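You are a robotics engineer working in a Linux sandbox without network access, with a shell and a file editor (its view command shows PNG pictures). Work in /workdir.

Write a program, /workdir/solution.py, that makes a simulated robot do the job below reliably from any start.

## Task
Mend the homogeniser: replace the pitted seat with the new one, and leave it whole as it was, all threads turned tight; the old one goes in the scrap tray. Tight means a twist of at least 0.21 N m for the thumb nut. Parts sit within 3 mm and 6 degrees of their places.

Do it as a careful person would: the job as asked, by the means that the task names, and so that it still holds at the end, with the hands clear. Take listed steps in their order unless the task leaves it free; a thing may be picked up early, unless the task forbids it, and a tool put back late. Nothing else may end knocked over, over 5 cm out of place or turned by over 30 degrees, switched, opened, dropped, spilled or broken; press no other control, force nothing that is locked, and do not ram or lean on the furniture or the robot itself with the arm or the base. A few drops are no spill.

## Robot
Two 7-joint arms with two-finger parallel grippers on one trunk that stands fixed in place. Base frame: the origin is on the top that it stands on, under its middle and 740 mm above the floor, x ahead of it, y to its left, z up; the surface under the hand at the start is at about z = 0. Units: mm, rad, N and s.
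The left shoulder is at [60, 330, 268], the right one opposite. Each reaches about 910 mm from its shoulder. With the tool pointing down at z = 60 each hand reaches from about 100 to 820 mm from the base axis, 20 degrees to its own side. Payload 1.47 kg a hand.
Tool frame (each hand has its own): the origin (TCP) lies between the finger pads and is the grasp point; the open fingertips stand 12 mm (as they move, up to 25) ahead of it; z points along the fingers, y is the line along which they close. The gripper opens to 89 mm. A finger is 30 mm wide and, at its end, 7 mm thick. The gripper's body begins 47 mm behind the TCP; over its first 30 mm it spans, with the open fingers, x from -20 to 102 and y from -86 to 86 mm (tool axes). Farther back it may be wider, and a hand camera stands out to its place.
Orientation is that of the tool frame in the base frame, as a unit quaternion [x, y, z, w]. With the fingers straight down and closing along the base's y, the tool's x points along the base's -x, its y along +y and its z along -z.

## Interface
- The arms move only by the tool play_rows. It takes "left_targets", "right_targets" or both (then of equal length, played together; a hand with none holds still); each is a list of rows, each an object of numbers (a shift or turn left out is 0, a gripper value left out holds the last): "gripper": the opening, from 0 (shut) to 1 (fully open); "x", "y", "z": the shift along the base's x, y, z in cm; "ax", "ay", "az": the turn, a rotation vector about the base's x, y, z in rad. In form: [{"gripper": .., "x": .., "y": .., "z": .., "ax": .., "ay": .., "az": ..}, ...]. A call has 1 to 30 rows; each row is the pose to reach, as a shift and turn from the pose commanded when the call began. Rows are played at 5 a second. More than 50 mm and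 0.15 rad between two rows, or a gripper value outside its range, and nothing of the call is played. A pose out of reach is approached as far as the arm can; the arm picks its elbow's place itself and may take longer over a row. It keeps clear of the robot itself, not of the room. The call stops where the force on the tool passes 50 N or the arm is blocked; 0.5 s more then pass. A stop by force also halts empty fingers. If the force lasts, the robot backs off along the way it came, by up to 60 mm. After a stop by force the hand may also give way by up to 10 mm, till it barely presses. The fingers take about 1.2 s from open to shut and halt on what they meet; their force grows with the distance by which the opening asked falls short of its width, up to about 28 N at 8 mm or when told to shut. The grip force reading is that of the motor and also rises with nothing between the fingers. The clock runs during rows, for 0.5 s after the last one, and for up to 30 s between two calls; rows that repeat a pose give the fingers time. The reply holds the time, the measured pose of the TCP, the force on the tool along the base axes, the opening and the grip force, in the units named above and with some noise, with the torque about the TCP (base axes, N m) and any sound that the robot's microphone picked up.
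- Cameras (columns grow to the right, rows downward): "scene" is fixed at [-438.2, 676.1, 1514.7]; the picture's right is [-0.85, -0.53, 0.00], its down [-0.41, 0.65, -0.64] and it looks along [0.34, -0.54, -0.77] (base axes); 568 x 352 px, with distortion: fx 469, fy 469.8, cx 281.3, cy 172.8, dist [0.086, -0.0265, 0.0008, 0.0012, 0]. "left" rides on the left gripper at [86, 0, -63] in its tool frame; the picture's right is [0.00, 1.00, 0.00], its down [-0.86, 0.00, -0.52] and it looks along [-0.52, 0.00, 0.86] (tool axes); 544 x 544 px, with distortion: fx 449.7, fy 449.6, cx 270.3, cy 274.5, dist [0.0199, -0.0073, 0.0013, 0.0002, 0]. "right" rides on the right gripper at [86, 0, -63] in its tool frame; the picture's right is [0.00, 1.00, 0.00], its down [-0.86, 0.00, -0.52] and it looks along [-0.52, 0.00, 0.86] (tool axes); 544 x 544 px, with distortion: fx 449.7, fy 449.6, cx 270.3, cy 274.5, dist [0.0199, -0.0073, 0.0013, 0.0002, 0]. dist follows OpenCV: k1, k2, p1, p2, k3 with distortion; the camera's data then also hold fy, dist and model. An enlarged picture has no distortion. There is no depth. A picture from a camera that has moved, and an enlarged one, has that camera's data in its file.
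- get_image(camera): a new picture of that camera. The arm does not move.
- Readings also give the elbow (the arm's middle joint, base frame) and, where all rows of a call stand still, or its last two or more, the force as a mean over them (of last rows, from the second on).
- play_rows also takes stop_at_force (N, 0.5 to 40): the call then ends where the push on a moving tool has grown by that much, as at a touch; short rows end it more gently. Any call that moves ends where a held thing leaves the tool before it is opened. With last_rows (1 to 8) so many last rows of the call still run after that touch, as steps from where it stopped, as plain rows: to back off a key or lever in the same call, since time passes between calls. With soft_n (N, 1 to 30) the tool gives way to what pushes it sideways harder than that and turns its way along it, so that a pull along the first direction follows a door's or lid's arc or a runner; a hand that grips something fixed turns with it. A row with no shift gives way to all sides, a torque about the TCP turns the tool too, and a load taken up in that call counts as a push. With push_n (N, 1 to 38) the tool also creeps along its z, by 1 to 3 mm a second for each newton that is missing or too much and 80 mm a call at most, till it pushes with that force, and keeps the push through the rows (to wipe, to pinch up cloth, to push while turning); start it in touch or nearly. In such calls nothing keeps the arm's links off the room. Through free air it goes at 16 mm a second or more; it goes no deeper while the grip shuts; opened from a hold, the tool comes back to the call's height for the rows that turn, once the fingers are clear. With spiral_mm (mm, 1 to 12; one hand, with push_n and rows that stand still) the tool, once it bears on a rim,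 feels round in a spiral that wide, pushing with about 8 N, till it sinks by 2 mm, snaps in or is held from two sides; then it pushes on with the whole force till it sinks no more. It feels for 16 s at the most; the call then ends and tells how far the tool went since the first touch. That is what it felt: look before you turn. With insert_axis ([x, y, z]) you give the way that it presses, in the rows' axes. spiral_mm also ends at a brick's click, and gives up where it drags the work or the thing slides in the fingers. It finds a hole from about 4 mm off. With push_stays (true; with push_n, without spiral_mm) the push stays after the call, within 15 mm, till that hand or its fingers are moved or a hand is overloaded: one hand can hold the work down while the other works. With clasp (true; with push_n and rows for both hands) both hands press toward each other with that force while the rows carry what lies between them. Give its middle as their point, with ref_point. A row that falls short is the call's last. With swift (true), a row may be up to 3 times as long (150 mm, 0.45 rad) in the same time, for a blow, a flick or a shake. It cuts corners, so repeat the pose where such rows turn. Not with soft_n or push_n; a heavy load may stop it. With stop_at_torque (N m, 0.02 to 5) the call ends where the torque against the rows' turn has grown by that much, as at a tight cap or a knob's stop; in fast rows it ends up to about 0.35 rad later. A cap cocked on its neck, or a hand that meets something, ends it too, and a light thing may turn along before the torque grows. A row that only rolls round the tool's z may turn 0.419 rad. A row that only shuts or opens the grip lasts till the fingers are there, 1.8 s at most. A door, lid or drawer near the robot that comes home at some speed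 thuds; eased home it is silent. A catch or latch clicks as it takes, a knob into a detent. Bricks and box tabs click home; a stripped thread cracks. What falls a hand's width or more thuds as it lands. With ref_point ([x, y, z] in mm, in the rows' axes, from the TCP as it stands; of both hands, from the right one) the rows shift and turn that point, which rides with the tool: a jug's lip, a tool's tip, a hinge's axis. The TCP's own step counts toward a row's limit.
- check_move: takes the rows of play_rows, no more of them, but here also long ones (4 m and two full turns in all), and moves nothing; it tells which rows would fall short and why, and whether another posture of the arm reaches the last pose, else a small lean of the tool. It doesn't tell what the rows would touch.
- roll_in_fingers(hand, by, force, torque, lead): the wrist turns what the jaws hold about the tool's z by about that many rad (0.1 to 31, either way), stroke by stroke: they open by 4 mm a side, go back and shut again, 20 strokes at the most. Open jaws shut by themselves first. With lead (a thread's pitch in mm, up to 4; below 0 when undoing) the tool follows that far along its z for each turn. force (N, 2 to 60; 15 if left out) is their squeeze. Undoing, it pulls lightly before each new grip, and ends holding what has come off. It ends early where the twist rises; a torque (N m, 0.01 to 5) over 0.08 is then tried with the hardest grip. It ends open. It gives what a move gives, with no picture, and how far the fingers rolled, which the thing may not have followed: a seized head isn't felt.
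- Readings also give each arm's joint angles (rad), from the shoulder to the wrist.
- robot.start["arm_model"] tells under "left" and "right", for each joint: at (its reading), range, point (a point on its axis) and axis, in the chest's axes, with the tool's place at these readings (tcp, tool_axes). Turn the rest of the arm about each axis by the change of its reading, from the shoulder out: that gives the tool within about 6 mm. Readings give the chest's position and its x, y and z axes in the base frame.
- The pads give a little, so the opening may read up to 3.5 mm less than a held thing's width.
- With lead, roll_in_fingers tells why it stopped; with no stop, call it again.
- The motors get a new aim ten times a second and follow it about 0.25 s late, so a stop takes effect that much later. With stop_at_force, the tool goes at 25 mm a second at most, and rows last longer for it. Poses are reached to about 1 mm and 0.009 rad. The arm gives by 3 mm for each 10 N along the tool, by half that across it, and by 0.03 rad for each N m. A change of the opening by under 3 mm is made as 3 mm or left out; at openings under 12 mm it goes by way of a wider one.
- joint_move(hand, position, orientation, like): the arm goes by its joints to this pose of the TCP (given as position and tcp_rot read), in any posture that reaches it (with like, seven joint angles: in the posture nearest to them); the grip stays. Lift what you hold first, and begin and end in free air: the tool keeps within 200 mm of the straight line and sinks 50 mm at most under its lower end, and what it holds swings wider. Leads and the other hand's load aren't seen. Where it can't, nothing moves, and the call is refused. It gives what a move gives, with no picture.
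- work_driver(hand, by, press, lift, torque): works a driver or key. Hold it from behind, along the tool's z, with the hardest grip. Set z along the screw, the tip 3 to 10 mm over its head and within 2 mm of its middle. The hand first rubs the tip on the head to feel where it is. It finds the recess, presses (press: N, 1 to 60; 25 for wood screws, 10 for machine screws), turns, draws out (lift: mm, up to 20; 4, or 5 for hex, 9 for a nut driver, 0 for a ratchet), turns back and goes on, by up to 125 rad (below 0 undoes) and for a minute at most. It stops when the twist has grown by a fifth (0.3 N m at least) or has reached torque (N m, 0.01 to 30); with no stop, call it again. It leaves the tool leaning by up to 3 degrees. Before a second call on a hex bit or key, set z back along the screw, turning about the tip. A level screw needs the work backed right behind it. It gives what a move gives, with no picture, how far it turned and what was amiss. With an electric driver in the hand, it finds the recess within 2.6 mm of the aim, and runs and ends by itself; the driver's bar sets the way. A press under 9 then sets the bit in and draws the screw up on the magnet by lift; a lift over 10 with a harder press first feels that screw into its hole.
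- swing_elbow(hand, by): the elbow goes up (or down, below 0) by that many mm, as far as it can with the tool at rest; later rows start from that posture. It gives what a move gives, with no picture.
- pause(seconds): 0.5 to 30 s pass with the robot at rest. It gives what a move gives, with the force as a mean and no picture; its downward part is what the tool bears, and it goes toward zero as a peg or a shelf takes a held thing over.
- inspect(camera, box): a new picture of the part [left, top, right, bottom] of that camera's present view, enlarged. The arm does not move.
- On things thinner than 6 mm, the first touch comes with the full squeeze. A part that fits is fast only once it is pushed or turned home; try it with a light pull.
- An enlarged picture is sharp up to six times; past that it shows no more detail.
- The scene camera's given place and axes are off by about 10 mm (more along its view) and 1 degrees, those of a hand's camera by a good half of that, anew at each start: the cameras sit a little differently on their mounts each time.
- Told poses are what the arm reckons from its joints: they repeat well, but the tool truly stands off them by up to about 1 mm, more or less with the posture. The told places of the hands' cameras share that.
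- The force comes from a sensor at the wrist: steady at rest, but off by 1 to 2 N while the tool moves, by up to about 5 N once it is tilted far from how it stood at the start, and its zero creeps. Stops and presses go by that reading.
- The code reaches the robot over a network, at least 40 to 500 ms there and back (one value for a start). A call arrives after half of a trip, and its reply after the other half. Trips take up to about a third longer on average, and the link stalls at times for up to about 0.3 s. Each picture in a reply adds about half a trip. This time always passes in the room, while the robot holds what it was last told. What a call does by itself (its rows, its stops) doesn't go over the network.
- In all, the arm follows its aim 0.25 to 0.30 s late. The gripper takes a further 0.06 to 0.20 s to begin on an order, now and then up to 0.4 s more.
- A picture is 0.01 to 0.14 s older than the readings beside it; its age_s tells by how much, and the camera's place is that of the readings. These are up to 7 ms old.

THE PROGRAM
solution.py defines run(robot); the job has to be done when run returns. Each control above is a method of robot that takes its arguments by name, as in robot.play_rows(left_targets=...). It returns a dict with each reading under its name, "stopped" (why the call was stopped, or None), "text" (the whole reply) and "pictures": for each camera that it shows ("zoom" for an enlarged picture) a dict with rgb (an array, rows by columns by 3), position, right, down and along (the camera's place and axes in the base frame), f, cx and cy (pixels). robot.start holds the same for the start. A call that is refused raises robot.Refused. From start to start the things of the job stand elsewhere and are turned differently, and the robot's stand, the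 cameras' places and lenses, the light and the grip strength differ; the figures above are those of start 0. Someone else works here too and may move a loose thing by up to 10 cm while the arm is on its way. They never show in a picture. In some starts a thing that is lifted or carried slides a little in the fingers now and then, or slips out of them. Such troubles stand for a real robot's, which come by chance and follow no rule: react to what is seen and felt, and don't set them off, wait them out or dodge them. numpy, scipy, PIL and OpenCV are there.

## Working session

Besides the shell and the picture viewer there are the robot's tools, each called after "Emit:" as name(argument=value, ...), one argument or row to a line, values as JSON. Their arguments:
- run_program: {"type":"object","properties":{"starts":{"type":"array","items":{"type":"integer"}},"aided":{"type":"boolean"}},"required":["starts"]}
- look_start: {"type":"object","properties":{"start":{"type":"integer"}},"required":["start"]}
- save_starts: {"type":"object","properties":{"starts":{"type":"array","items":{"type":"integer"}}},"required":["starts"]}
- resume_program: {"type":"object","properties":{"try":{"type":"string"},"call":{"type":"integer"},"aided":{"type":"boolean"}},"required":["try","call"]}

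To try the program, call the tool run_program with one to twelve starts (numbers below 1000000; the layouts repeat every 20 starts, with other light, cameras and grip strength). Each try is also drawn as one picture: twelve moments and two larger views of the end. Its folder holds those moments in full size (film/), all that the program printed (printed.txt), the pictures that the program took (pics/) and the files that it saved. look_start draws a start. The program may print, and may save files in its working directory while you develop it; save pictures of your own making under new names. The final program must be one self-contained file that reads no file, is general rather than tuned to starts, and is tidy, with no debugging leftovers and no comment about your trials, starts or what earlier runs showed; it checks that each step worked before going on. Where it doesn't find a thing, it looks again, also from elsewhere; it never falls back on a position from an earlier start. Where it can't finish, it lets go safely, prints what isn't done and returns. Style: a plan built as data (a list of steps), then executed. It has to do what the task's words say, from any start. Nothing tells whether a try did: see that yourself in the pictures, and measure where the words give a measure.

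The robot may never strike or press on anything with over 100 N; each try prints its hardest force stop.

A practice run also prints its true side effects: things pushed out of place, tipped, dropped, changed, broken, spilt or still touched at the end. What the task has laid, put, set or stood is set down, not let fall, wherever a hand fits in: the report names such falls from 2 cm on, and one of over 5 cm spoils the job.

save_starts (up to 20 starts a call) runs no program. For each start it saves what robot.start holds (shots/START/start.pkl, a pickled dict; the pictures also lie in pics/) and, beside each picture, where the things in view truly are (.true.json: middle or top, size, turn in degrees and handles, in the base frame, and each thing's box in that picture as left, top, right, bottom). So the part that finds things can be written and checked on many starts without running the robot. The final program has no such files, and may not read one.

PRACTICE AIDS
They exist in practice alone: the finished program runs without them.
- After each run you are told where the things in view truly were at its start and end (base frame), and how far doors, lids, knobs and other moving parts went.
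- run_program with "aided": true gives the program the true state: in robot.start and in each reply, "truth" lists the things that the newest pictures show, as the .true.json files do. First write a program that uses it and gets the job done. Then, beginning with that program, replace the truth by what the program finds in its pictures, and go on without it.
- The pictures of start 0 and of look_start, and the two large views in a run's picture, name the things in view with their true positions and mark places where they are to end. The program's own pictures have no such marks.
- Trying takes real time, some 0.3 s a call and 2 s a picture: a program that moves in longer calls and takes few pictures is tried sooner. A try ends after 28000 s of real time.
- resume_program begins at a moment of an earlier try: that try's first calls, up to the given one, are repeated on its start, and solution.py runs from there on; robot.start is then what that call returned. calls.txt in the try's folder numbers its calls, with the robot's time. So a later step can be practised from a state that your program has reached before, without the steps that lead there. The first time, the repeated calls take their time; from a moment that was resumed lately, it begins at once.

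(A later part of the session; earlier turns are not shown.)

View /workdir/pics/a.png

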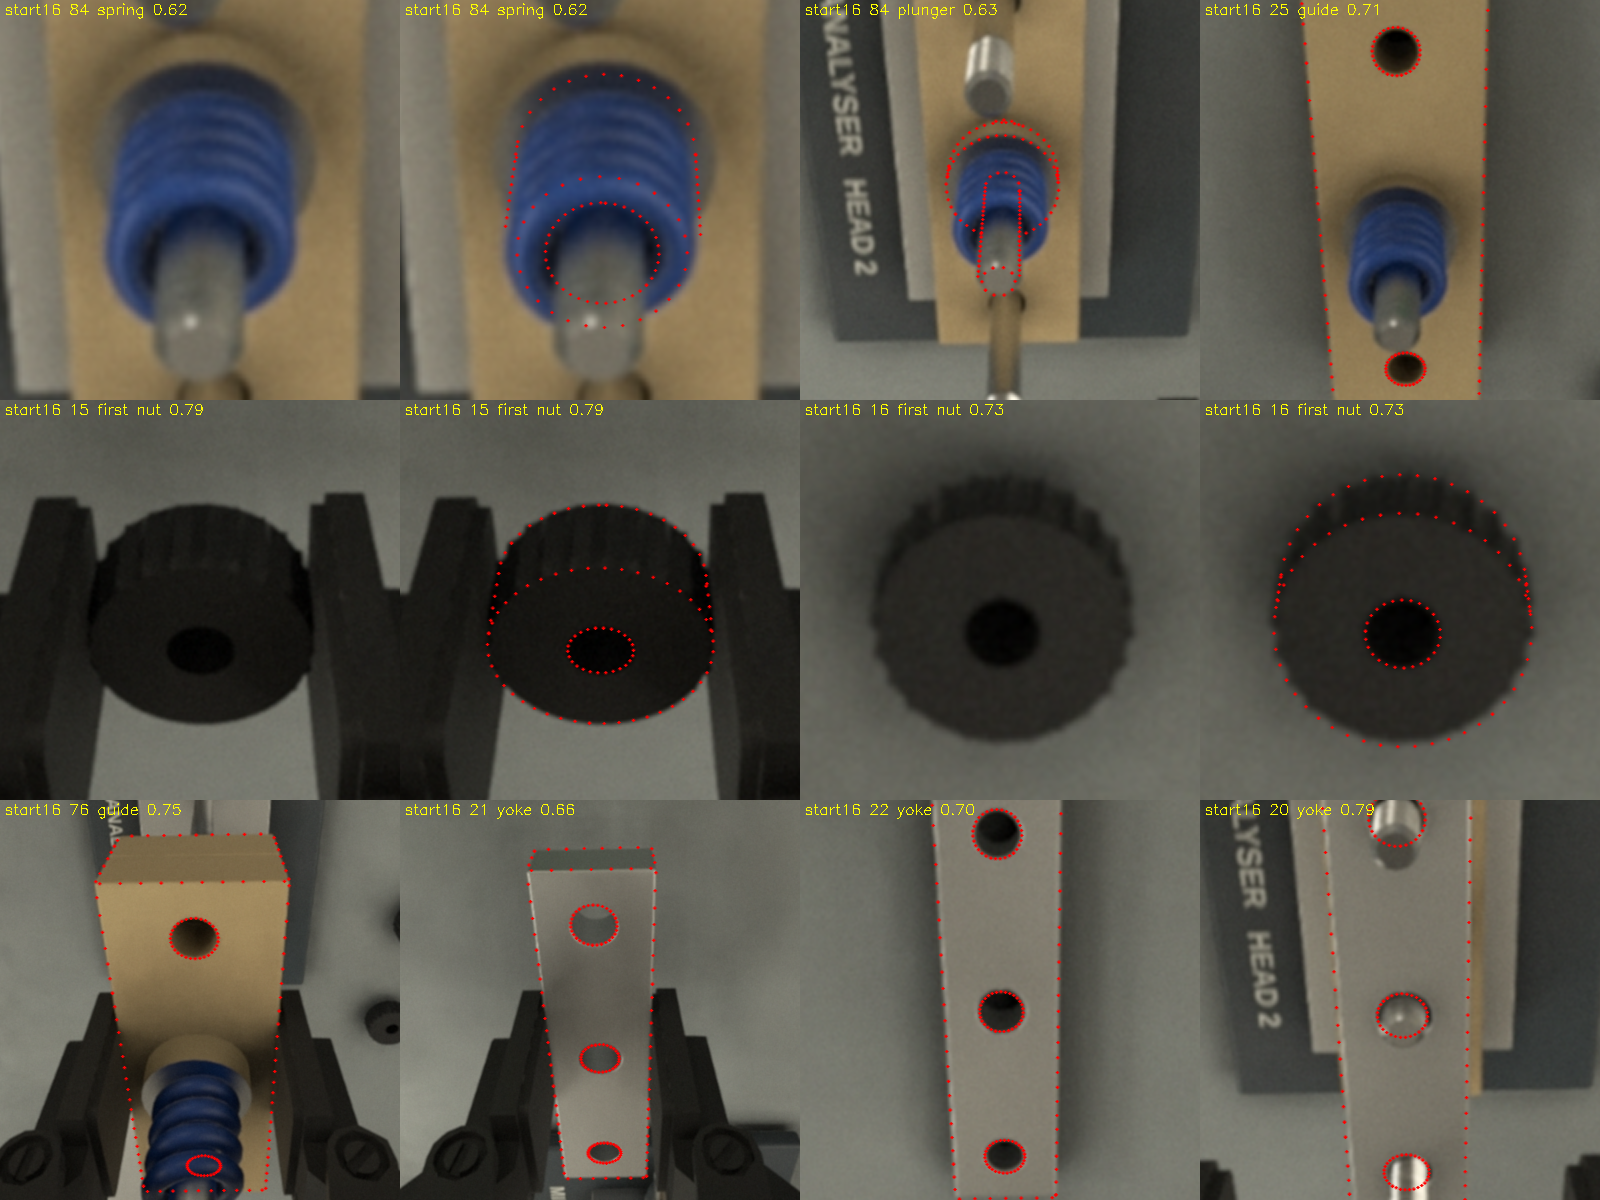

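```bash
cd /workdir && ls . src dev runs && wc -l src/* && cat src/0_head.py src/1_geometry.py src/2_vision.py
```

```text
.:
__pycache__
dev
last.sh
mont.py
pics
runs
shots
solution.py
src
start0
summ.py

dev:
build.sh
dims.py
e1.py
e2.py
e3.py
e4.py
e5.py
e6.py
e7.py
e8.py
ed.py
final.py
head.py
lib0.py
off.py
old_vision.py
show.py
spy.py
t1.py
t2.py
t3.py
t4.py
t5.py
t6.py
t7.py
t8.py
t9.py
view.py

runs:
002_start19
003_start6
004_start6
005_start6
006_start6
007_start6
008_start6
009_start10
009_start12
009_start14
009_start15
009_start17
009_start3
009_start5
009_start9
010_start1
010_start16
010_start2
010_start6
011_start1
011_start16
011_start2
011_start6
012_start1
012_start6
013_start16
013_start17
014_start14
014_start16
014_start17
014_start9

src:
0_head.py
1_geometry.py
2_vision.py
3_things.py
4_scene.py
5_hand.py
6_job.py
7_plan.py
   18 src/0_head.py
  217 src/1_geometry.py
  187 src/2_vision.py
   81 src/3_things.py
  142 src/4_scene.py
  141 src/5_hand.py
  375 src/6_job.py
   49 src/7_plan.py
 1210 total
"""Mends the homogeniser: takes it apart, swaps the pitted seat for the new one and builds it up again.

Things are found by drawing models of their edges onto the pictures of the hand cameras. The job is the list
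PLAN at the end of this file. Each step looks before it acts, checks what it did, and is tried again if needed.
Lengths are in mm and angles in degrees, unless a name says otherwise; a pose is a 4 x 4 matrix.
"""
import itertools

import cv2
import numpy as np
from scipy import ndimage, optimize
from scipy.spatial.transform import Rotation


class Trouble(Exception):
    """A step did not go as it should."""


# ------------------------------------------------------------------------------------------------ geometry

inverse = np.linalg.inv


def frame(position=(0, 0, 0), rotation=None):
    pose = np.eye(4)
    pose[:3, 3] = position
    if rotation is not None:
        pose[:3, :3] = rotation.as_matrix()
    return pose


def shift(x=0.0, y=0.0, z=0.0):
    return frame((x, y, z))


def spin(axis, degrees):
    return frame(rotation=Rotation.from_euler(axis, degrees, degrees=True))


def upright(x, y, z, yaw):
    return shift(x, y, z) @ spin("z", yaw)


def pointing_down(x, y, z, yaw, pitch=0.0):
    """A pose of the tool with its camera on the side that the yaw names; a pitch raises that side."""
    return upright(x, y, z, yaw) @ spin("x", 180) @ spin("y", pitch)


def at_height(pose, z):
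    return shift(z=z - pose[2, 3]) @ pose


def turned(pose, degrees):
    """The pose turned about the vertical through its origin."""
    return upright(*pose[:3, 3], degrees) @ shift(*-pose[:3, 3]) @ pose


def nudge(step):
    """The pose for a shift and a rotation vector (rad)."""
    return frame(step[:3], Rotation.from_rotvec(step[3:]))


def step_between(start, end):
    """The shift and the rotation vector (rad), in the base's axes, that lead from one pose to the other."""
    return np.r_[end[:3, 3] - start[:3, 3], Rotation.from_matrix(end[:3, :3] @ start[:3, :3].T).as_rotvec()]


def stepped(pose, step):
    return frame(pose[:3, 3] + step[:3], Rotation.from_rotvec(step[3:]) * Rotation.from_matrix(pose[:3, :3]))


def line(start, end, mm, radians=0.1):
    """Poses from start (left out) to end, no farther apart than given."""
    step = step_between(start, end)
    count = int(np.ceil(max(np.linalg.norm(step[:3]) / mm, np.linalg.norm(step[3:]) / radians, 0.5)))
    return [stepped(start, step * k / count) for k in range(1, count + 1)]


def apply(pose, points):
    return np.asarray(points, float) @ pose[:3, :3].T + pose[:3, 3]


def wrap(degrees):
    return (degrees + 180.0) % 360.0 - 180.0


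def yaw_of(pose):
    return np.degrees(np.arctan2(pose[1, 0], pose[0, 0]))


def heading_of(tool):
    """The side on which a tool has its camera, whatever its pitch."""
    return np.degrees(np.arctan2(tool[0, 1], -tool[1, 1]))


def tilt_of(pose):
    return np.degrees(np.arccos(np.clip(pose[2, 2], -1, 1)))


def apart(one, other):
    """The level distance between two poses."""
    return np.linalg.norm(one[:2, 3] - other[:2, 3])


def unit(vectors):
    return vectors / np.maximum(np.linalg.norm(vectors, axis=-1, keepdims=True), 1e-9)


def grid(half, step, heights=(0,)):
    """Shifts that cover a square round the origin, at each of the heights."""
    across = np.arange(-(half // step), half // step + 1) * step
    return np.array(list(itertools.product(across, across, heights)), float)


# ------------------------------------------------------------------------------------------------ shapes
# A shape lists its edges as points with tangents, and tells which points it hides from an eye.
# Its weight says how much its edges count when a model is drawn onto a picture.

def slab_crossing(low, high, start, step):
    step = np.where(np.abs(step) < 1e-9, 1e-9, step)
    a, b = (low - start) / step, (high - start) / step
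    return np.minimum(a, b), np.maximum(a, b)


def round_edge(x, z, radius, spacing):
    angle = np.linspace(0, 2 * np.pi, max(16, int(2 * np.pi * radius / spacing)), endpoint=False)
    c, s = np.cos(angle), np.sin(angle)
    return np.c_[x + radius * c, radius * s, z + 0 * c], np.c_[-s, c, 0 * c]


def straight_edge(start, end, spacing):
    start, end = np.asarray(start, float), np.asarray(end, float)
    count = max(2, int(np.linalg.norm(end - start) / spacing))
    share = (np.arange(count) + 0.5)[:, None] / count
    return start + share * (end - start), np.tile(unit(end - start), (count, 1))


class Box:
    def __init__(self, length, width, foot, top, x=0.0, y=0.0, weight=1.0):
        self.low = np.array([x - length / 2, y - width / 2, foot])
        self.high = np.array([x + length / 2, y + width / 2, top])
        self.weight = weight

    def edges(self, eye, spacing):
        lines = []
        for axis, *others in ((0, 1, 2), (1, 0, 2), (2, 0, 1)):
            for ends in itertools.product((self.low, self.high), repeat=2):
                start, end = self.low.copy(), self.high.copy()
                for k, corner in zip(others, ends):
                    start[k] = end[k] = corner[k]
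                lines.append(straight_edge(start, end, 2 * spacing))
        return lines

    def hides(self, points, eye):
        near, far = slab_crossing(self.low + 0.15, self.high - 0.15, points, eye - points)
        return np.maximum(near.max(1), 0) < np.minimum(far.min(1), 1)


class Round:
    """A cylinder along z, with a chamfer round its top."""

    def __init__(self, radius, foot, top, x=0.0, chamfer=0.0, weight=1.0):
        self.radius, self.foot, self.top, self.chamfer, self.weight = radius, foot, top, chamfer, weight
        self.centre = np.array([x, 0.0])

    def edges(self, eye, spacing):
        lines = [round_edge(self.centre[0], self.foot, self.radius, spacing),
                 round_edge(self.centre[0], self.top, self.radius - self.chamfer, spacing)]
        towards = eye[:2] - self.centre
        reach = np.linalg.norm(towards)
        if reach > 1.2 * self.radius:
            for side in (-1, 1):
                angle = np.arctan2(towards[1], towards[0]) + side * np.arccos(self.radius / reach)
                x, y = self.centre + self.radius * np.array([np.cos(angle), np.sin(angle)])
                lines.append(straight_edge((x, y, self.foot), (x, y, self.top - self.chamfer), spacing))
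        return lines

    def hides(self, points, eye):
        start, step = points[:, :2] - self.centre, (eye - points)[:, :2]
        a, b = np.maximum((step ** 2).sum(1), 1e-9), (start * step).sum(1)
        square = b ** 2 - a * ((start ** 2).sum(1) - (self.radius - 0.15) ** 2)
        root = np.sqrt(np.maximum(square, 0))
        near, far = slab_crossing(self.foot + 0.15, self.top - 0.15, points[:, 2], eye[2] - points[:, 2])
        near, far = np.maximum(near, (-b - root) / a), np.minimum(far, (root - b) / a)
        return (square > 0) & (np.maximum(near, 0) < np.minimum(far, 1))


class Hole:
    """The mouth of a hole in a face at the given height."""

    def __init__(self, radius, height, x=0.0, weight=1.0):
        self.radius, self.height, self.x, self.weight = radius, height, x, weight

    def edges(self, eye, spacing):
        return [round_edge(self.x, self.height, self.radius, spacing / 2)]

    def hides(self, points, eye):
        return np.zeros(len(points), bool)


class Rim(Hole):
    """The straight sides of an open tray's rim."""

    def __init__(self, length, width, height, corner, weight=1.0):
        self.half, self.height, self.corner, self.weight = np.array([length, width]) / 2, height, corner, weight

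    def edges(self, eye, spacing):
        (x, y), z, corner = self.half, self.height, self.corner
        return [straight_edge(*ends, 2 * spacing) for side in (-1, 1) for ends in (
            ((corner - x, side * y, z), (x - corner, side * y, z)),
            ((side * x, corner - y, z), (side * x, y - corner, z)))]


class Placed:
    """A shape at a pose."""

    def __init__(self, shape, pose, weight=1.0):
        self.shape, self.pose, self.back, self.weight = shape, pose, inverse(pose), weight * shape.weight

    def edges(self, eye, spacing):
        return [(apply(self.pose, points), tangents @ self.pose[:3, :3].T)
                for points, tangents in self.shape.edges(apply(self.back, eye), spacing)]

    def hides(self, points, eye):
        return self.shape.hides(apply(self.back, points), apply(self.back, eye))


def hidden(shapes, points, eye):
    return np.any([np.zeros(len(points), bool)] + [shape.hides(points, eye) for shape in shapes], axis=0)


def points_on(shapes, spacing=3.0):
    return np.vstack([points for shape in shapes for points, _ in shape.edges(np.zeros(3), spacing)])


# ------------------------------------------------------------------------------------------------ seeing

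# The least and the most of log(red / green), log(blue / green) and log(brightness), against the bare bench.
COLOURS = {
    "bench": ((-0.035, -0.035, -0.45), (0.035, 0.035, 0.35)),
    "red": ((0.65, -0.6, -2.0), (2.5, 0.3, 0.6)),
    "green": ((-2.5, -1.2, -1.5), (-0.35, -0.25, 0.6)),
    "tan": ((0.06, -0.7, -1.5), (0.3, -0.13, 0.8)),
    "rust": ((0.2, -1.2, -2.2), (0.65, -0.25, 0.5)),
    "blue": ((-1.2, 0.2, -2.5), (0.1, 1.8, 0.6)),
    "black": ((-0.2, -0.2, -4.0), (0.2, 0.2, -0.15)),
    "steel": ((-0.3, -0.22, -1.3), (0.15, 0.2, 2.0)),
}
EDGE_CONTRAST = 0.3     # the step in tone that counts as half an edge


def camera_pose(picture):
    axes = np.array([picture["right"], picture["down"], picture["along"]], float).T
    return frame(picture["position"], Rotation.from_matrix(axes))


class View:
    """A picture, the true pose of its camera, the shapes that stand before it, and the bench's colour in it."""

    def __init__(self, picture, pose, screens=(), white=None):
        self.rgb = np.asarray(picture["rgb"], np.float32)
        self.pose, self.eye, self.screens = pose, pose[:3, 3], screens
        self.focal = np.array([picture["f"], picture.get("fy", picture["f"])])
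        self.centre = np.array([picture["cx"], picture["cy"]])
        self.distortion = np.asarray(picture.get("dist", np.zeros(5)), float)
        self.tones = cv2.GaussianBlur(np.sqrt(self.rgb + 12), (0, 0), 0.8)
        self.levels = np.log(cv2.GaussianBlur(self.rgb, (0, 0), 2) + 4)
        slope = np.hypot(*np.gradient(self.levels[..., 1]))
        self.plain = cv2.GaussianBlur(slope, (0, 0), 2) < 0.012
        self.white = self.bench_colour() if white is None else white

    def project(self, points):
        local = (np.asarray(points, float) - self.eye) @ self.pose[:3, :3]
        depth = np.maximum(local[..., 2], 1.0)
        x, y = np.clip(local[..., 0] / depth, -1.5, 1.5), np.clip(local[..., 1] / depth, -1.5, 1.5)
        k1, k2, p1, p2, k3 = self.distortion
        square = x * x + y * y
        radial = 1 + square * (k1 + square * (k2 + square * k3))
        bent = np.stack([x * radial + 2 * p1 * x * y + p2 * (square + 2 * x * x),
                         y * radial + 2 * p2 * x * y + p1 * (square + 2 * y * y)], -1)
        return bent * self.focal + self.centre

    def contains(self, pixels):
        return ((pixels >= 3) & (pixels <= np.array(self.rgb.shape[1::-1]) - 4)).all(-1)

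    def shows(self, points):
        return self.contains(self.project(points)) & ~hidden(self.screens, points, self.eye)

    def pick(self, image, points):
        """What the image holds in the pixels that show the points."""
        pixels = np.clip(np.rint(self.project(points)), 0, np.array(self.rgb.shape[1::-1]) - 1).astype(int)
        return image[pixels[..., 1], pixels[..., 0]]

    def bench_colour(self):
        """The colour of the plain patch that covers the most ground in front of the robot."""
        patches, _ = ndimage.label(ndimage.binary_opening(self.plain, iterations=4))
        ground = grid(380, 8) * (0.45, 1, 0) + (270, 0, 0)
        found = self.pick(patches, ground[self.shows(ground)])
        return np.median(self.levels[patches == np.bincount(found[found > 0], minlength=2).argmax()], axis=0)

    def coloured(self, colour):
        red, green, blue = np.moveaxis(self.levels - self.white, 2, 0)
        low, high = COLOURS[colour]
        hue = np.dstack([red - green, blue - green, green])
        return ((hue > low) & (hue < high)).all(2)

    def bare(self):
        return ndimage.binary_opening(self.coloured("bench") & self.plain, iterations=6)

    def outline(self, shapes, pose, others=()):
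        """The edges of a body that face this view: their points, their normals in the picture and their weights."""
        eye = apply(inverse(pose), self.eye)
        parts = [(points, tangents, np.full(len(points), shape.weight))
                 for shape in shapes if shape.weight for points, tangents in shape.edges(eye, 1.0)]
        points, tangents, weights = (np.concatenate(column) for column in zip(*parts))
        keep = ~hidden(shapes, points, eye) & ~hidden(others, apply(pose, points), self.eye)
        points, ahead = apply(pose, points[keep]), apply(pose, (points + 0.1 * tangents)[keep])
        along = unit(self.project(ahead) - self.project(points))
        return points, np.c_[-along[:, 1], along[:, 0]], weights[keep]

    def nearest_edges(self, pixels, normals, reach):
        """For each pixel, how far along its normal the best edge lies, and how clear that is (0 to 1)."""
        offsets = np.arange(-np.ceil(reach) - 1.5, np.ceil(reach) + 1.6, 0.5)
        across = pixels[:, None] + offsets[None, :, None] * normals[:, None]
        sideways = np.c_[normals[:, 1], -normals[:, 0]][:, None]
        profile = sum(sample(self.tones, across + k * sideways) for k in (-1.2, 0, 1.2)) / 3
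        slope = np.linalg.norm(profile[:, 2:] - profile[:, :-2], axis=2)
        before, here, after, offsets = slope[:, :-2], slope[:, 1:-1], slope[:, 2:], offsets[2:-2]
        clear = here / (here + EDGE_CONTRAST)
        merit = ((here >= before) & (here > after)) * clear * np.exp(-(offsets / reach) ** 2)
        rows, best = np.arange(len(pixels)), merit.argmax(1)
        before, here, after = before[rows, best], here[rows, best], after[rows, best]
        fine = 0.25 * (after - before) / np.maximum(2 * here - before - after, 1e-6)
        return offsets[best] + np.clip(fine, -0.25, 0.25), clear[rows, best] * (merit[rows, best] > 0)

    def grain(self, blur):
        """For each pixel, how clearly the edges near it run one way: a vector at twice their normal's angle."""
        dx, dy = (cv2.Sobel(self.tones, cv2.CV_32F, *order, scale=0.125) for order in ((1, 0), (0, 1)))
        xx, yy, xy = (dx * dx).sum(2), (dy * dy).sum(2), (dx * dy).sum(2)
        return cv2.GaussianBlur(np.dstack([xx - yy, 2 * xy]) / (xx + yy + EDGE_CONTRAST ** 2)[..., None], (0, 0), blur)


def sample(image, pixels):
    pixels = pixels.astype(np.float32)
    return cv2.remap(image, pixels[..., 0], pixels[..., 1], cv2.INTER_LINEAR, borderMode=cv2.BORDER_REPLICATE)


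def search(view, shapes, poses, shifts, blur, others=(), count=3):
    """Slides a body, in each of the poses, by all the shifts and returns the few best placings."""
    grain, found = view.grain(max(1.0, blur)), []
    for pose, first in itertools.product(poses, range(0, len(shifts), 1500)):
        some = shifts[first:first + 1500]
        middle = some.mean(0)
        points, normals, weights = view.outline(shapes, shift(*middle) @ pose, others)
        if len(points) < 12:
            continue
        few = np.linspace(0, len(points) - 1, min(len(points), 160)).astype(int)
        (nx, ny), weights = normals[few].T, weights[few] / weights[few].sum()
        wanted = np.c_[nx * nx - ny * ny, 2 * nx * ny] * weights[:, None]
        pixels = view.project(points[few][None] + (some - middle)[:, None])
        scores = np.einsum("spk,pk->s", sample(grain, pixels) * view.contains(pixels)[..., None], wanted)
        found += [(scores[k], shift(*some[k]) @ pose) for k in np.argsort(-scores)[:30]]
    best, probe = [], np.array([[0, 0, 0], [20, 0, 0], [0, 0, 20]])
    for _, pose in sorted(found, key=lambda item: -item[0]):
        if len(best) < count and all(np.abs(apply(pose, probe) - apply(other, probe)).max() > 5 for other in best):
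            best.append(pose)
    return best


def fit(views, shapes, pose, leeway, others=(), reach=5.0, axes=np.eye(4)):
    """Draws a body's edges onto those in the views, from up to reach pixels off.

    The leeway tells how far the pose may go along and about the given axes; a 0 keeps that part as it is.
    Returns the pose and the share of its edges that the views bear out.
    """
    stiffness = 1 / np.maximum(np.r_[leeway[:3], np.radians(leeway[3:])], 1e-6) ** 2
    gone, support = np.zeros(6), 0.0
    for near in np.r_[np.geomspace(max(reach, 2), 1.5, 6), 1.5]:
        pivot = shift(*pose[:3, 3] - axes[:3, 3]) @ axes
        rows, whole = [], 0.0
        for view in views:
            points, normals, weights = view.outline(shapes, pose, others)
            shown, whole = view.shows(points), whole + weights.sum()
            if shown.sum() >= 12:
                points, normals = points[shown], normals[shown]
                pixels, local = view.project(points), apply(inverse(pivot), points)
                slopes = [((view.project(apply(pivot @ nudge(1e-4 * axis), local)) - pixels) * normals).sum(1) * 1e4
                          for axis in np.eye(6)]
                rows.append((np.transpose(slopes), *view.nearest_edges(pixels, normals, near), weights[shown]))
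        if not rows:
            return pose, 0.0
        slopes, misses, clear, weights = (np.concatenate(column) for column in zip(*rows))
        step = np.zeros(6)
        for _ in range(8):
            heed = slopes.T * weights * clear ** 2 / (1 + ((misses - slopes @ step) / max(0.5, near / 3)) ** 2)
            step = np.linalg.solve(heed @ slopes + np.diag(stiffness), heed @ misses - stiffness * gone)
        gone += step
        pose = pivot @ nudge(step) @ inverse(pivot) @ pose
        borne = np.minimum(clear / 0.5, 1) * (np.abs(misses - slopes @ step) < 1)
        support = borne @ weights / max(weights.sum(), 0.35 * whole)
    return pose, support


def hand_eye(sightings, points, guess):
    """From pairs of a camera's pose and the pose at which it saw an upright body on the bench, works out
    the change of the camera's pose on its mount, and the body's pose, with which they all agree."""

    def unpack(values):
        return nudge(values[:6]), guess @ upright(values[6], values[7], 0, values[8])

    def image(camera, pose):
        local = apply(inverse(camera) @ pose, points)
        return 450 * local[:, :2] / local[:, 2:]

    def misses(values):
        change, pose = unpack(values)
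        pixels = [image(camera @ change, pose) - image(camera, seen) for camera, seen in sightings]
        return np.r_[np.ravel(pixels) / np.sqrt(len(points)), values[:3] / 20, values[3:6] / 0.04]

    return unpack(optimize.least_squares(misses, np.zeros(9), x_scale=[1] * 3 + [0.01] * 3 + [1] * 3).x)
```

```bash
cd /workdir && cat src/3_things.py src/4_scene.py
```

```text
# ------------------------------------------------------------------------------------------------ things

STUD_TOP = 121.0        # heights on the block count from the bench
THREAD_START = 113.5    # where a nut's foot rests before the thread takes it
PITCH = 1.25
TRAY_FLOOR = 4.0


class Thing:
    """What is known of a thing. Its frame has the origin in the middle of its foot and x along its length.

    width is what the fingers span, grasp the height of the TCP over its foot. It belongs on its base at the
    pose home, and gets there by sliding down as far as slide.
    """

    def __init__(self, name, shapes, colour, width=0.0, grasp=130.0, base=None, home=None, slide=0.0):
        self.name, self.shapes, self.colour, self.width, self.grasp = name, shapes, colour, width, grasp
        self.base, self.home, self.slide = base, home, slide
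        self.on, self.offset = base, home       # the thing or hand that bears it, and its pose there
        self.points = points_on(shapes)
        self.middle = (self.points.min(0) + self.points.max(0)) / 2
        self.core = self.middle + 0.7 * (self.points - self.middle)
        self.radius = np.linalg.norm(self.points[:, :2], axis=1).max()
        self.round = not any(isinstance(shape, Box) for shape in shapes)

    @property
    def pose(self):
        return self.offset if self.on is None else self.on.pose @ self.offset

    @property
    def place(self):
        return self.base.pose @ self.home

    @property
    def fitted(self):
        """Whether it is on its base, though maybe not right down."""
        return self.base is not None and self.on is self.base

    def put(self, pose, on=None):
        self.on, self.offset = on, pose if on is None else inverse(on.pose) @ pose

    def chain(self):
        """The things that bear it, from the lowest up, and itself."""
        return (self.on.chain() if isinstance(self.on, Thing) else []) + [self]

    def is_home(self):
        """Whether it sits well within 3 mm and 6 degrees of its place."""
        off = inverse(self.place) @ self.pose
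        askew = 0 if self.round else abs(wrap(2 * yaw_of(off))) / 2
        return self.fitted and np.linalg.norm(off[:3, 3]) < 2.8 and max(tilt_of(off), askew) < 5


def make_things():
    ends = (-40, 40)
    tray = [Rim(130, 110, 17, 8), Box(126, 106, 0, TRAY_FLOOR, weight=0),
            *(Box(128, 3, 0, 17, y=y, weight=0) for y in (-52.5, 52.5)),
            *(Box(3, 108, 0, 17, x=x, weight=0) for x in (-62.5, 62.5))]
    seat = [Round(12, 0, 18, chamfer=0.6), Hole(3, 18), Hole(3, 0)]
    nut = [Round(8, 0, 5.5), Round(14.4, 5.5, 17), Hole(4.2, 17), Hole(4.2, 0)]
    block = Thing("block", [Box(170, 120, 0, 8.5), Box(111.6, 60, 8.5, 29.6),
                            *(Round(3.9, 30, 100, x, weight=0.5) for x in ends),
                            *(Round(3.9, 100, STUD_TOP, x, chamfer=1) for x in ends)], "steel")
    guide = Thing("guide", [Box(106, 38, 0, 28), *(Hole(5, z, x) for x in ends for z in (0, 28))], "tan",
                  38, 37.5, block, shift(z=30), 91)
    plunger = Thing("plunger", [Round(6, 0, 20), Round(13, 20, 28), Round(4, 28, 70, chamfer=0.8)], "steel",
                    8, 78, guide, shift(z=12), 16)
    things = {thing.name: thing for thing in (
        block, guide, plunger,
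        Thing("spring", [Round(10.5, 0, 24, chamfer=1.5), Hole(6, 24)], "blue", 21, 32, plunger, shift(z=28), 42),
        Thing("yoke", [Box(106, 26, 0, 12), *(Hole(5, z, x) for x in (0, *ends) for z in (0, 12))], "steel",
              26, 26.5, block, shift(z=94), 27),
        Thing("first nut", nut, "black", 29, 27.5, block, shift(40, 0, 106), 15),
        Thing("second nut", nut, "black", 29, 27.5, block, shift(-40, 0, 106), 15),
        Thing("pitted seat", seat, "rust", 24, 32.5, block, shift(z=24), 6),
        Thing("new seat", seat, "steel", 24, 32.5, block, shift(z=24), 6),
        Thing("scrap tray", tray, "red"),
        Thing("spares tray", tray, "green"))}
    things["new seat"].on, things["new seat"].offset = things["spares tray"], shift(z=TRAY_FLOOR)
    return things


# ------------------------------------------------------------------------------------------------ the scene

SURE = 0.5      # the least score for which a thing counts as seen


class Scene:
    """Where the things are believed to be, and the ways to check that against a view."""

    def __init__(self):
        self.things = make_things()
        self.trays = [self.things["scrap tray"], self.things["spares tray"]]
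        self.dead_ends = []     # places where a closer look did not bear out a find

    def known(self):
        return [thing for thing in self.things.values() if thing.chain()[0].offset is not None]

    def load(self, thing):
        """The thing and all that it bears."""
        return [other for other in self.things.values() if thing in other.chain()]

    def besides(self, thing):
        return [other for other in self.known() if thing not in other.chain()]

    def whole(self, thing):
        """The shapes of the thing and of all that it bears, in its frame."""
        return thing.shapes + [Placed(shape, other.offset) for other in self.things.values() if other.on is thing
                               for shape in self.whole(other)]

    def tray_at(self, pose):
        return next((tray for tray in self.trays if tray.offset is not None
                     and (np.abs(inverse(tray.pose) @ pose)[:2, 3] < (61, 51)).all()), None)

    def recognise(self, view, thing, poses, shifts, leeway, blur=1.5, axes=np.eye(4), with_load=False):
        """The best fit to the thing's edges and colour near any of the poses, and its score (0 to 1)."""
        shapes = self.whole(thing) if with_load else thing.shapes
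        others = [Placed(shape, other.pose) for other in (self.besides(thing) if with_load else self.known())
                  if other is not thing for shape in other.shapes]
        coloured, best = view.coloured(thing.colour), (None, 0.0)
        for pose in search(view, shapes, poses, shifts, blur, others):
            pose, support = fit([view], shapes, pose, leeway, others, 2 + 2 * blur, axes)
            core = apply(pose, thing.core)
            core = core[view.shows(core) & ~hidden(others, core, view.eye)]
            share = view.pick(coloured, core).sum() / max(len(core), 1)
            best = max(best, (pose, support * min(1.0, share / 0.5)), key=lambda item: item[1])
        return best

    def confirm(self, view, thing):
        """Looks for the thing close to where it is believed to be, and notes its pose if it is there."""
        turns, axes = (0,) if thing.round else (0, -3, 3), np.eye(4)
        if isinstance(thing.on, Hand):
            axes, middle = thing.on.pose, shift(*thing.middle)
            poses = [thing.pose @ middle @ spin("y", pitch) @ inverse(middle) for pitch in (0, -5, 5, -10, 10)]
            shifts = apply(axes, grid(8, 1, (-0.6, 0.6))[:, (0, 2, 1)]) - axes[:3, 3]
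            leeway = (3, 1, 1, 0, 2, 0 if thing.round else 0.5)
        elif thing.fitted:
            poses = [thing.place @ shift(z=z) for z in np.arange(0, thing.slide + 3, 6)]
            shifts, leeway = grid(0, 1, range(-3, 3)), (0.1, 0.1, 3, 0, 0, 0) if thing.round else (1, 1, 3, 1, 1, 1)
        else:
            poses, shifts = [turned(thing.pose, turn) for turn in turns], grid(10, 1)
            leeway = (3, 3, 0, 0, 0, max(turns))
        pose, score = self.recognise(view, thing, poses, shifts, leeway, axes=axes)
        if score > SURE:
            thing.put(pose, thing.on)
        return score > SURE

    def discover(self, views, thing):
        """Looks for the thing all over the views, and notes the likeliest pose, if there is any."""
        step = 6 if thing.radius > 70 else 3
        before = 0 if thing.offset is None else yaw_of(thing.pose)
        poses = [spin("z", before + turn) for turn in ((0,) if thing.round else range(-90, 90, 6))]
        taken = self.dead_ends + [other.pose for other in self.besides(thing) if other not in self.trays]
        finds = [(None, 0.0)]
        for view in views:
            spots = grid(500, step) + (*view.eye[:2], 0)
            likely = ndimage.binary_closing(view.coloured(thing.colour) & ~view.bare(), iterations=2 * step)
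            spots = spots[view.pick(likely, spots + thing.middle) & view.shows(spots + thing.middle)]
            for pose in taken:
                spots = spots[np.linalg.norm(spots[:, :2] - pose[:2, 3], axis=1) > 15]
            leeway = (8, 8, 0, 0, 0, 0 if thing.round else 5)
            if thing.width:
                spots[:, 2] = [TRAY_FLOOR if self.tray_at(shift(*spot)) else 0 for spot in spots]
            else:
                leeway = (8, 8, 5, 0.5, 0.5, 5)
            finds.append(self.recognise(view, thing, poses, spots, leeway, step / 2, with_load=True))
        pose, score = max(finds, key=lambda item: item[1])
        if score > 0.8 * SURE:
            tray = self.tray_at(pose) if thing.width else None
            thing.put(upright(*pose[:2, 3], TRAY_FLOOR if tray else 0, yaw_of(pose)), tray)
        return score > 0.8 * SURE


class Bench:
    """A map of the bench from above. Whatever has not been seen to be bare counts as tall."""

    CELL = 4.0
    TALL = 270.0
    ROBOT = ((0, 0), (60, 330), (60, -330))     # the post and the feet of the arms

    def __init__(self):
        x, y = np.meshgrid(np.arange(-300, 900, self.CELL), np.arange(-1000, 1000, self.CELL), indexing="ij")
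        self.cells = np.dstack([x, y, 0 * x])
        self.bare = np.zeros(x.shape, bool)

    def index(self, points):
        cells = np.rint((points[..., :2] - self.cells[0, 0, :2]) / self.CELL)
        return np.clip(cells, 0, np.array(self.bare.shape) - 1).astype(np.int32)

    def under(self, points):
        corners = cv2.convexHull(np.ascontiguousarray(self.index(points)[:, ::-1]))
        return cv2.fillConvexPoly(np.zeros(self.bare.shape, np.uint8), corners, 1) > 0

    def learn(self, views, things):
        """Notes what the views show to be bare; the known things and their shadows stand on bare bench, too."""
        cells = self.cells.reshape(-1, 3)
        for view in views:
            self.bare |= (view.shows(cells) & view.pick(view.bare(), cells)).reshape(self.bare.shape)
        for thing in things:
            self.bare |= ndimage.distance_transform_edt(~self.under(apply(thing.pose, thing.points))) * self.CELL < 40
        self.bare = ~ndimage.binary_opening(~self.bare, iterations=3, border_value=1)
        for middle in self.ROBOT:
            self.bare &= np.linalg.norm(self.cells[..., :2] - middle, axis=2) > 68

    def heights(self, things, margin=0.0):
        """How high things stand in each cell, or within the margin of it."""
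        ground = np.where(self.bare, 0, self.TALL)
        for thing in things:
            for shape in thing.shapes:
                points = apply(thing.pose, points_on([shape], 10))
                ground = np.maximum(ground, self.under(points) * points[:, 2].max())
        return ndimage.maximum_filter(ground, 2 * int(margin / self.CELL) + 1)

    def lowest(self, ground, body, pose):
        """The height of the pose at which the body (points in its frame) would touch down."""
        points = apply(pose, body)
        return pose[2, 3] + (ground[tuple(self.index(points).T)] - points[:, 2]).max()

    def spots(self, things, room):
        """Places with so much bare bench round them."""
        free = ndimage.distance_transform_edt(self.heights(things) == 0) * self.CELL > room
        return self.cells[::5, ::5][free[::5, ::5]]
```

```bash
cd /workdir && cat src/5_hand.py src/7_plan.py
```

```text
# ------------------------------------------------------------------------------------------------ hands

FULL_GAP = 88.8


def fingertip(gap):
    """How far the fingertips stand ahead of the TCP."""
    return 25 - 13 * (gap / FULL_GAP) ** 2


def fingers(gap):
    """The fingers as boxes in the tool's frame, widening towards the wrist."""
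    return [Box(30, thick, -47, ahead, y=side * (gap + thick) / 2)
            for side in (-1, 1) for thick, ahead in ((8, fingertip(gap)), (15, 0), (28, -20))]


def hull(gap):
    """Points round the whole hand, in the tool's frame: fingers, body and camera."""
    return points_on(fingers(gap) + [Box(44, gap + 84, -77, -47), Box(82, 50, -90, -47, x=61)], 5)


class Hand:
    """One arm: its readings, the pose last commanded (aim), its camera and what it holds."""

    def __init__(self, robot, side):
        self.robot, self.side = robot, side
        self.sign = 1 if side == "left" else -1
        self.shoulder = shift(60, 330 * self.sign)
        self.rest = pointing_down(330, 620 * self.sign, 400, 0)
        self.note(robot.start)
        self.aim = self.pose
        self.camera = inverse(self.pose) @ camera_pose(robot.start["pictures"][side])
        self.mount = np.eye(4)      # how the camera truly sits, against where it is said to be
        self.white = None
        self.held = None

    def note(self, reply):
        side = self.side
        self.pose = frame(reply[f"{side}_position"], Rotation.from_quat(reply[f"{side}_tcp_rot"]))
        self.gap = reply[f"{side}_finger_gap"]
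        self.twist = reply[f"{side}_ft_torque"][2]
        self.wrist = self.sign * np.degrees(reply[f"{side}_joint angles"][6])

    def look(self):
        picture = self.robot.get_image(camera=self.side)["pictures"][self.side]
        told = camera_pose(picture)
        self.pose = told @ inverse(self.camera)
        view = View(picture, told @ self.mount, [Placed(box, self.pose) for box in fingers(self.gap)], self.white)
        self.white = view.white
        return view

    def bearing(self, pose):
        return np.degrees(np.arctan2(*(pose - self.shoulder)[1::-1, 3]))

    def winding(self, pose):
        """About how far the wrist is turned from the middle of its range in that pose."""
        return wrap(heading_of(pose) - self.bearing(pose))

    def turn_to(self, pose):
        """The turn about the vertical that leads to the pose without passing the wrist's limit."""
        now = self.wrist + wrap(self.winding(self.aim) - self.wrist)
        return self.winding(pose) - now + wrap(self.bearing(pose) - self.bearing(self.aim))

    def stretch(self, pose):
        """How awkward the place is for this arm: near 0 where it is easy, over 1 where it is hardly in reach."""
        distance = apart(pose, self.shoulder)
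        return (distance / 690) ** 6 + (150 / max(distance, 1)) ** 4 + distance / 4000

    def strain(self, pose):
        return self.stretch(pose) + (self.winding(pose) / 140) ** 4

    def play(self, poses, gap=None, **guard):
        """Plays the poses as rows, and tells whether the guard (a stop at a force or torque) ended them."""
        for first in range(0, len(poses), 30):
            path = [self.aim] + poses[first:first + 30]
            steps = [step_between(self.aim, pose) * ([0.1] * 3 + [1] * 3) for pose in path[1:]]
            rows = [dict(zip(("x", "y", "z", "ax", "ay", "az"), map(float, step))) for step in steps]
            if gap is not None:
                rows[0]["gripper"] = float(np.clip(gap / FULL_GAP, 0, 1))
            reply = self.robot.play_rows(**{f"{self.side}_targets": rows}, **guard)
            self.note(reply)
            stop = reply["stopped"]
            if stop:
                path = [pose for start, end in zip(path, path[1:]) for pose in line(start, end, 0.5, 0.01)]
            self.aim = min(path if stop else path[-1:], key=self.miss)
            short = self.miss(self.aim) > 4
            if short:
                self.aim = self.pose
            if self.held and ("left the tool" in (stop or "") or abs(self.gap - self.held.width) > 5):
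                raise Trouble(f"the {self.let_go().name} slipped out of the fingers")
            if (stop or short) and not (stop and (guard or gap is not None)):
                raise Trouble(f"the {self.side} hand could not go on ({stop or 'out of reach'})")
            if stop:
                return True
        return False

    def miss(self, pose):
        return np.linalg.norm(step_between(pose, self.pose) * ([1] * 3 + [50] * 3))

    def move(self, pose, mm=25.0, gap=None, **guard):
        return self.play(line(self.aim, pose, mm), gap, **guard)

    def move_to_height(self, z, mm=25.0, **guard):
        return self.move(at_height(self.aim, z), mm, **guard)

    def grip(self, gap):
        """Sets the fingers; a jolt halts them, so they get a second order then."""
        if self.play([self.aim], gap):
            self.play([self.aim], gap)

    def seize(self, thing):
        """Takes note that the shut fingers hold the thing; they have centred it and turned it their way."""
        if not -4 < self.gap - thing.width < 2.5:
            raise Trouble(f"the fingers missed the {thing.name}")
        x, _, z = (inverse(self.pose) @ thing.pose)[:3, 3]
        about = 0 if thing.round or abs(wrap(yaw_of(thing.pose) - heading_of(self.pose))) < 90 else 180
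        self.held = thing
        thing.put(self.pose @ shift(x, 0, z) @ spin("x", 180) @ spin("z", about), self)

    def let_go(self):
        """Takes note that the thing has left the fingers: down onto its base if it was over it, else the bench."""
        thing, self.held = self.held, None
        if apart(thing.pose, thing.place) < 5:
            thing.put(thing.place, thing.base)
        else:
            thing.put(upright(*thing.pose[:2, 3], 0, yaw_of(thing.pose)))
        return thing

    def roll(self, **order):
        """Lets the robot turn what the fingers hold, and returns why it stopped."""
        reply = self.robot.roll_in_fingers(hand=self.side, **order)
        self.note(reply)
        self.aim = self.pose
        return reply["stopped"] or ""

    def turn(self, degrees, **guard):
        """Turns the tool about the vertical and follows a thread as it does so; above 0 undoes."""
        end = shift(z=PITCH * degrees / 360) @ turned(self.aim, degrees)
        return self.play(line(self.aim, end, 10, 0.4), **guard)


# ------------------------------------------------------------------------------------------------ the plan

PLAN = [
    ("survey",),
    ("calibrate", "left"),
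    ("calibrate", "right"),
    ("unscrew", "first nut"),
    ("unscrew", "second nut"),
    ("take_off", "yoke"),
    ("take_off", "guide"),
    ("scrap", "pitted seat"),
    ("fit", "new seat"),
    ("fit", "guide"),
    ("fit", "plunger"),
    ("fit", "spring"),
    ("fit", "yoke"),
    ("fit", "second nut"),
    ("fit", "first nut"),
    ("run_down", "first nut"),
    ("run_down", "second nut"),
    ("tighten", "second nut"),
    ("tighten", "first nut"),
    ("tighten", "second nut"),
    ("inspect", "yoke", "first nut", "second nut"),
]
TRIES = 5


def run(robot):
    job = Job(robot)

    def attempt(action, *names):
        try:
            getattr(job, action)(*names)
            return True
        except (Trouble, robot.Refused) as trouble:
            print(f"{action.replace('_', ' ')} {', '.join(names)}: {trouble}")
            return False

    def perform(step):
        for _ in range(TRIES):
            if attempt(*step):
                return True
            any(attempt("free_hand") for _ in range(TRIES))
        return False

    left = list(itertools.dropwhile(perform, PLAN))
    attempt("stand_clear")
    print("Not done: " + "; ".join(" ".join(step) for step in left) if left else "The homogeniser is mended.")
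```

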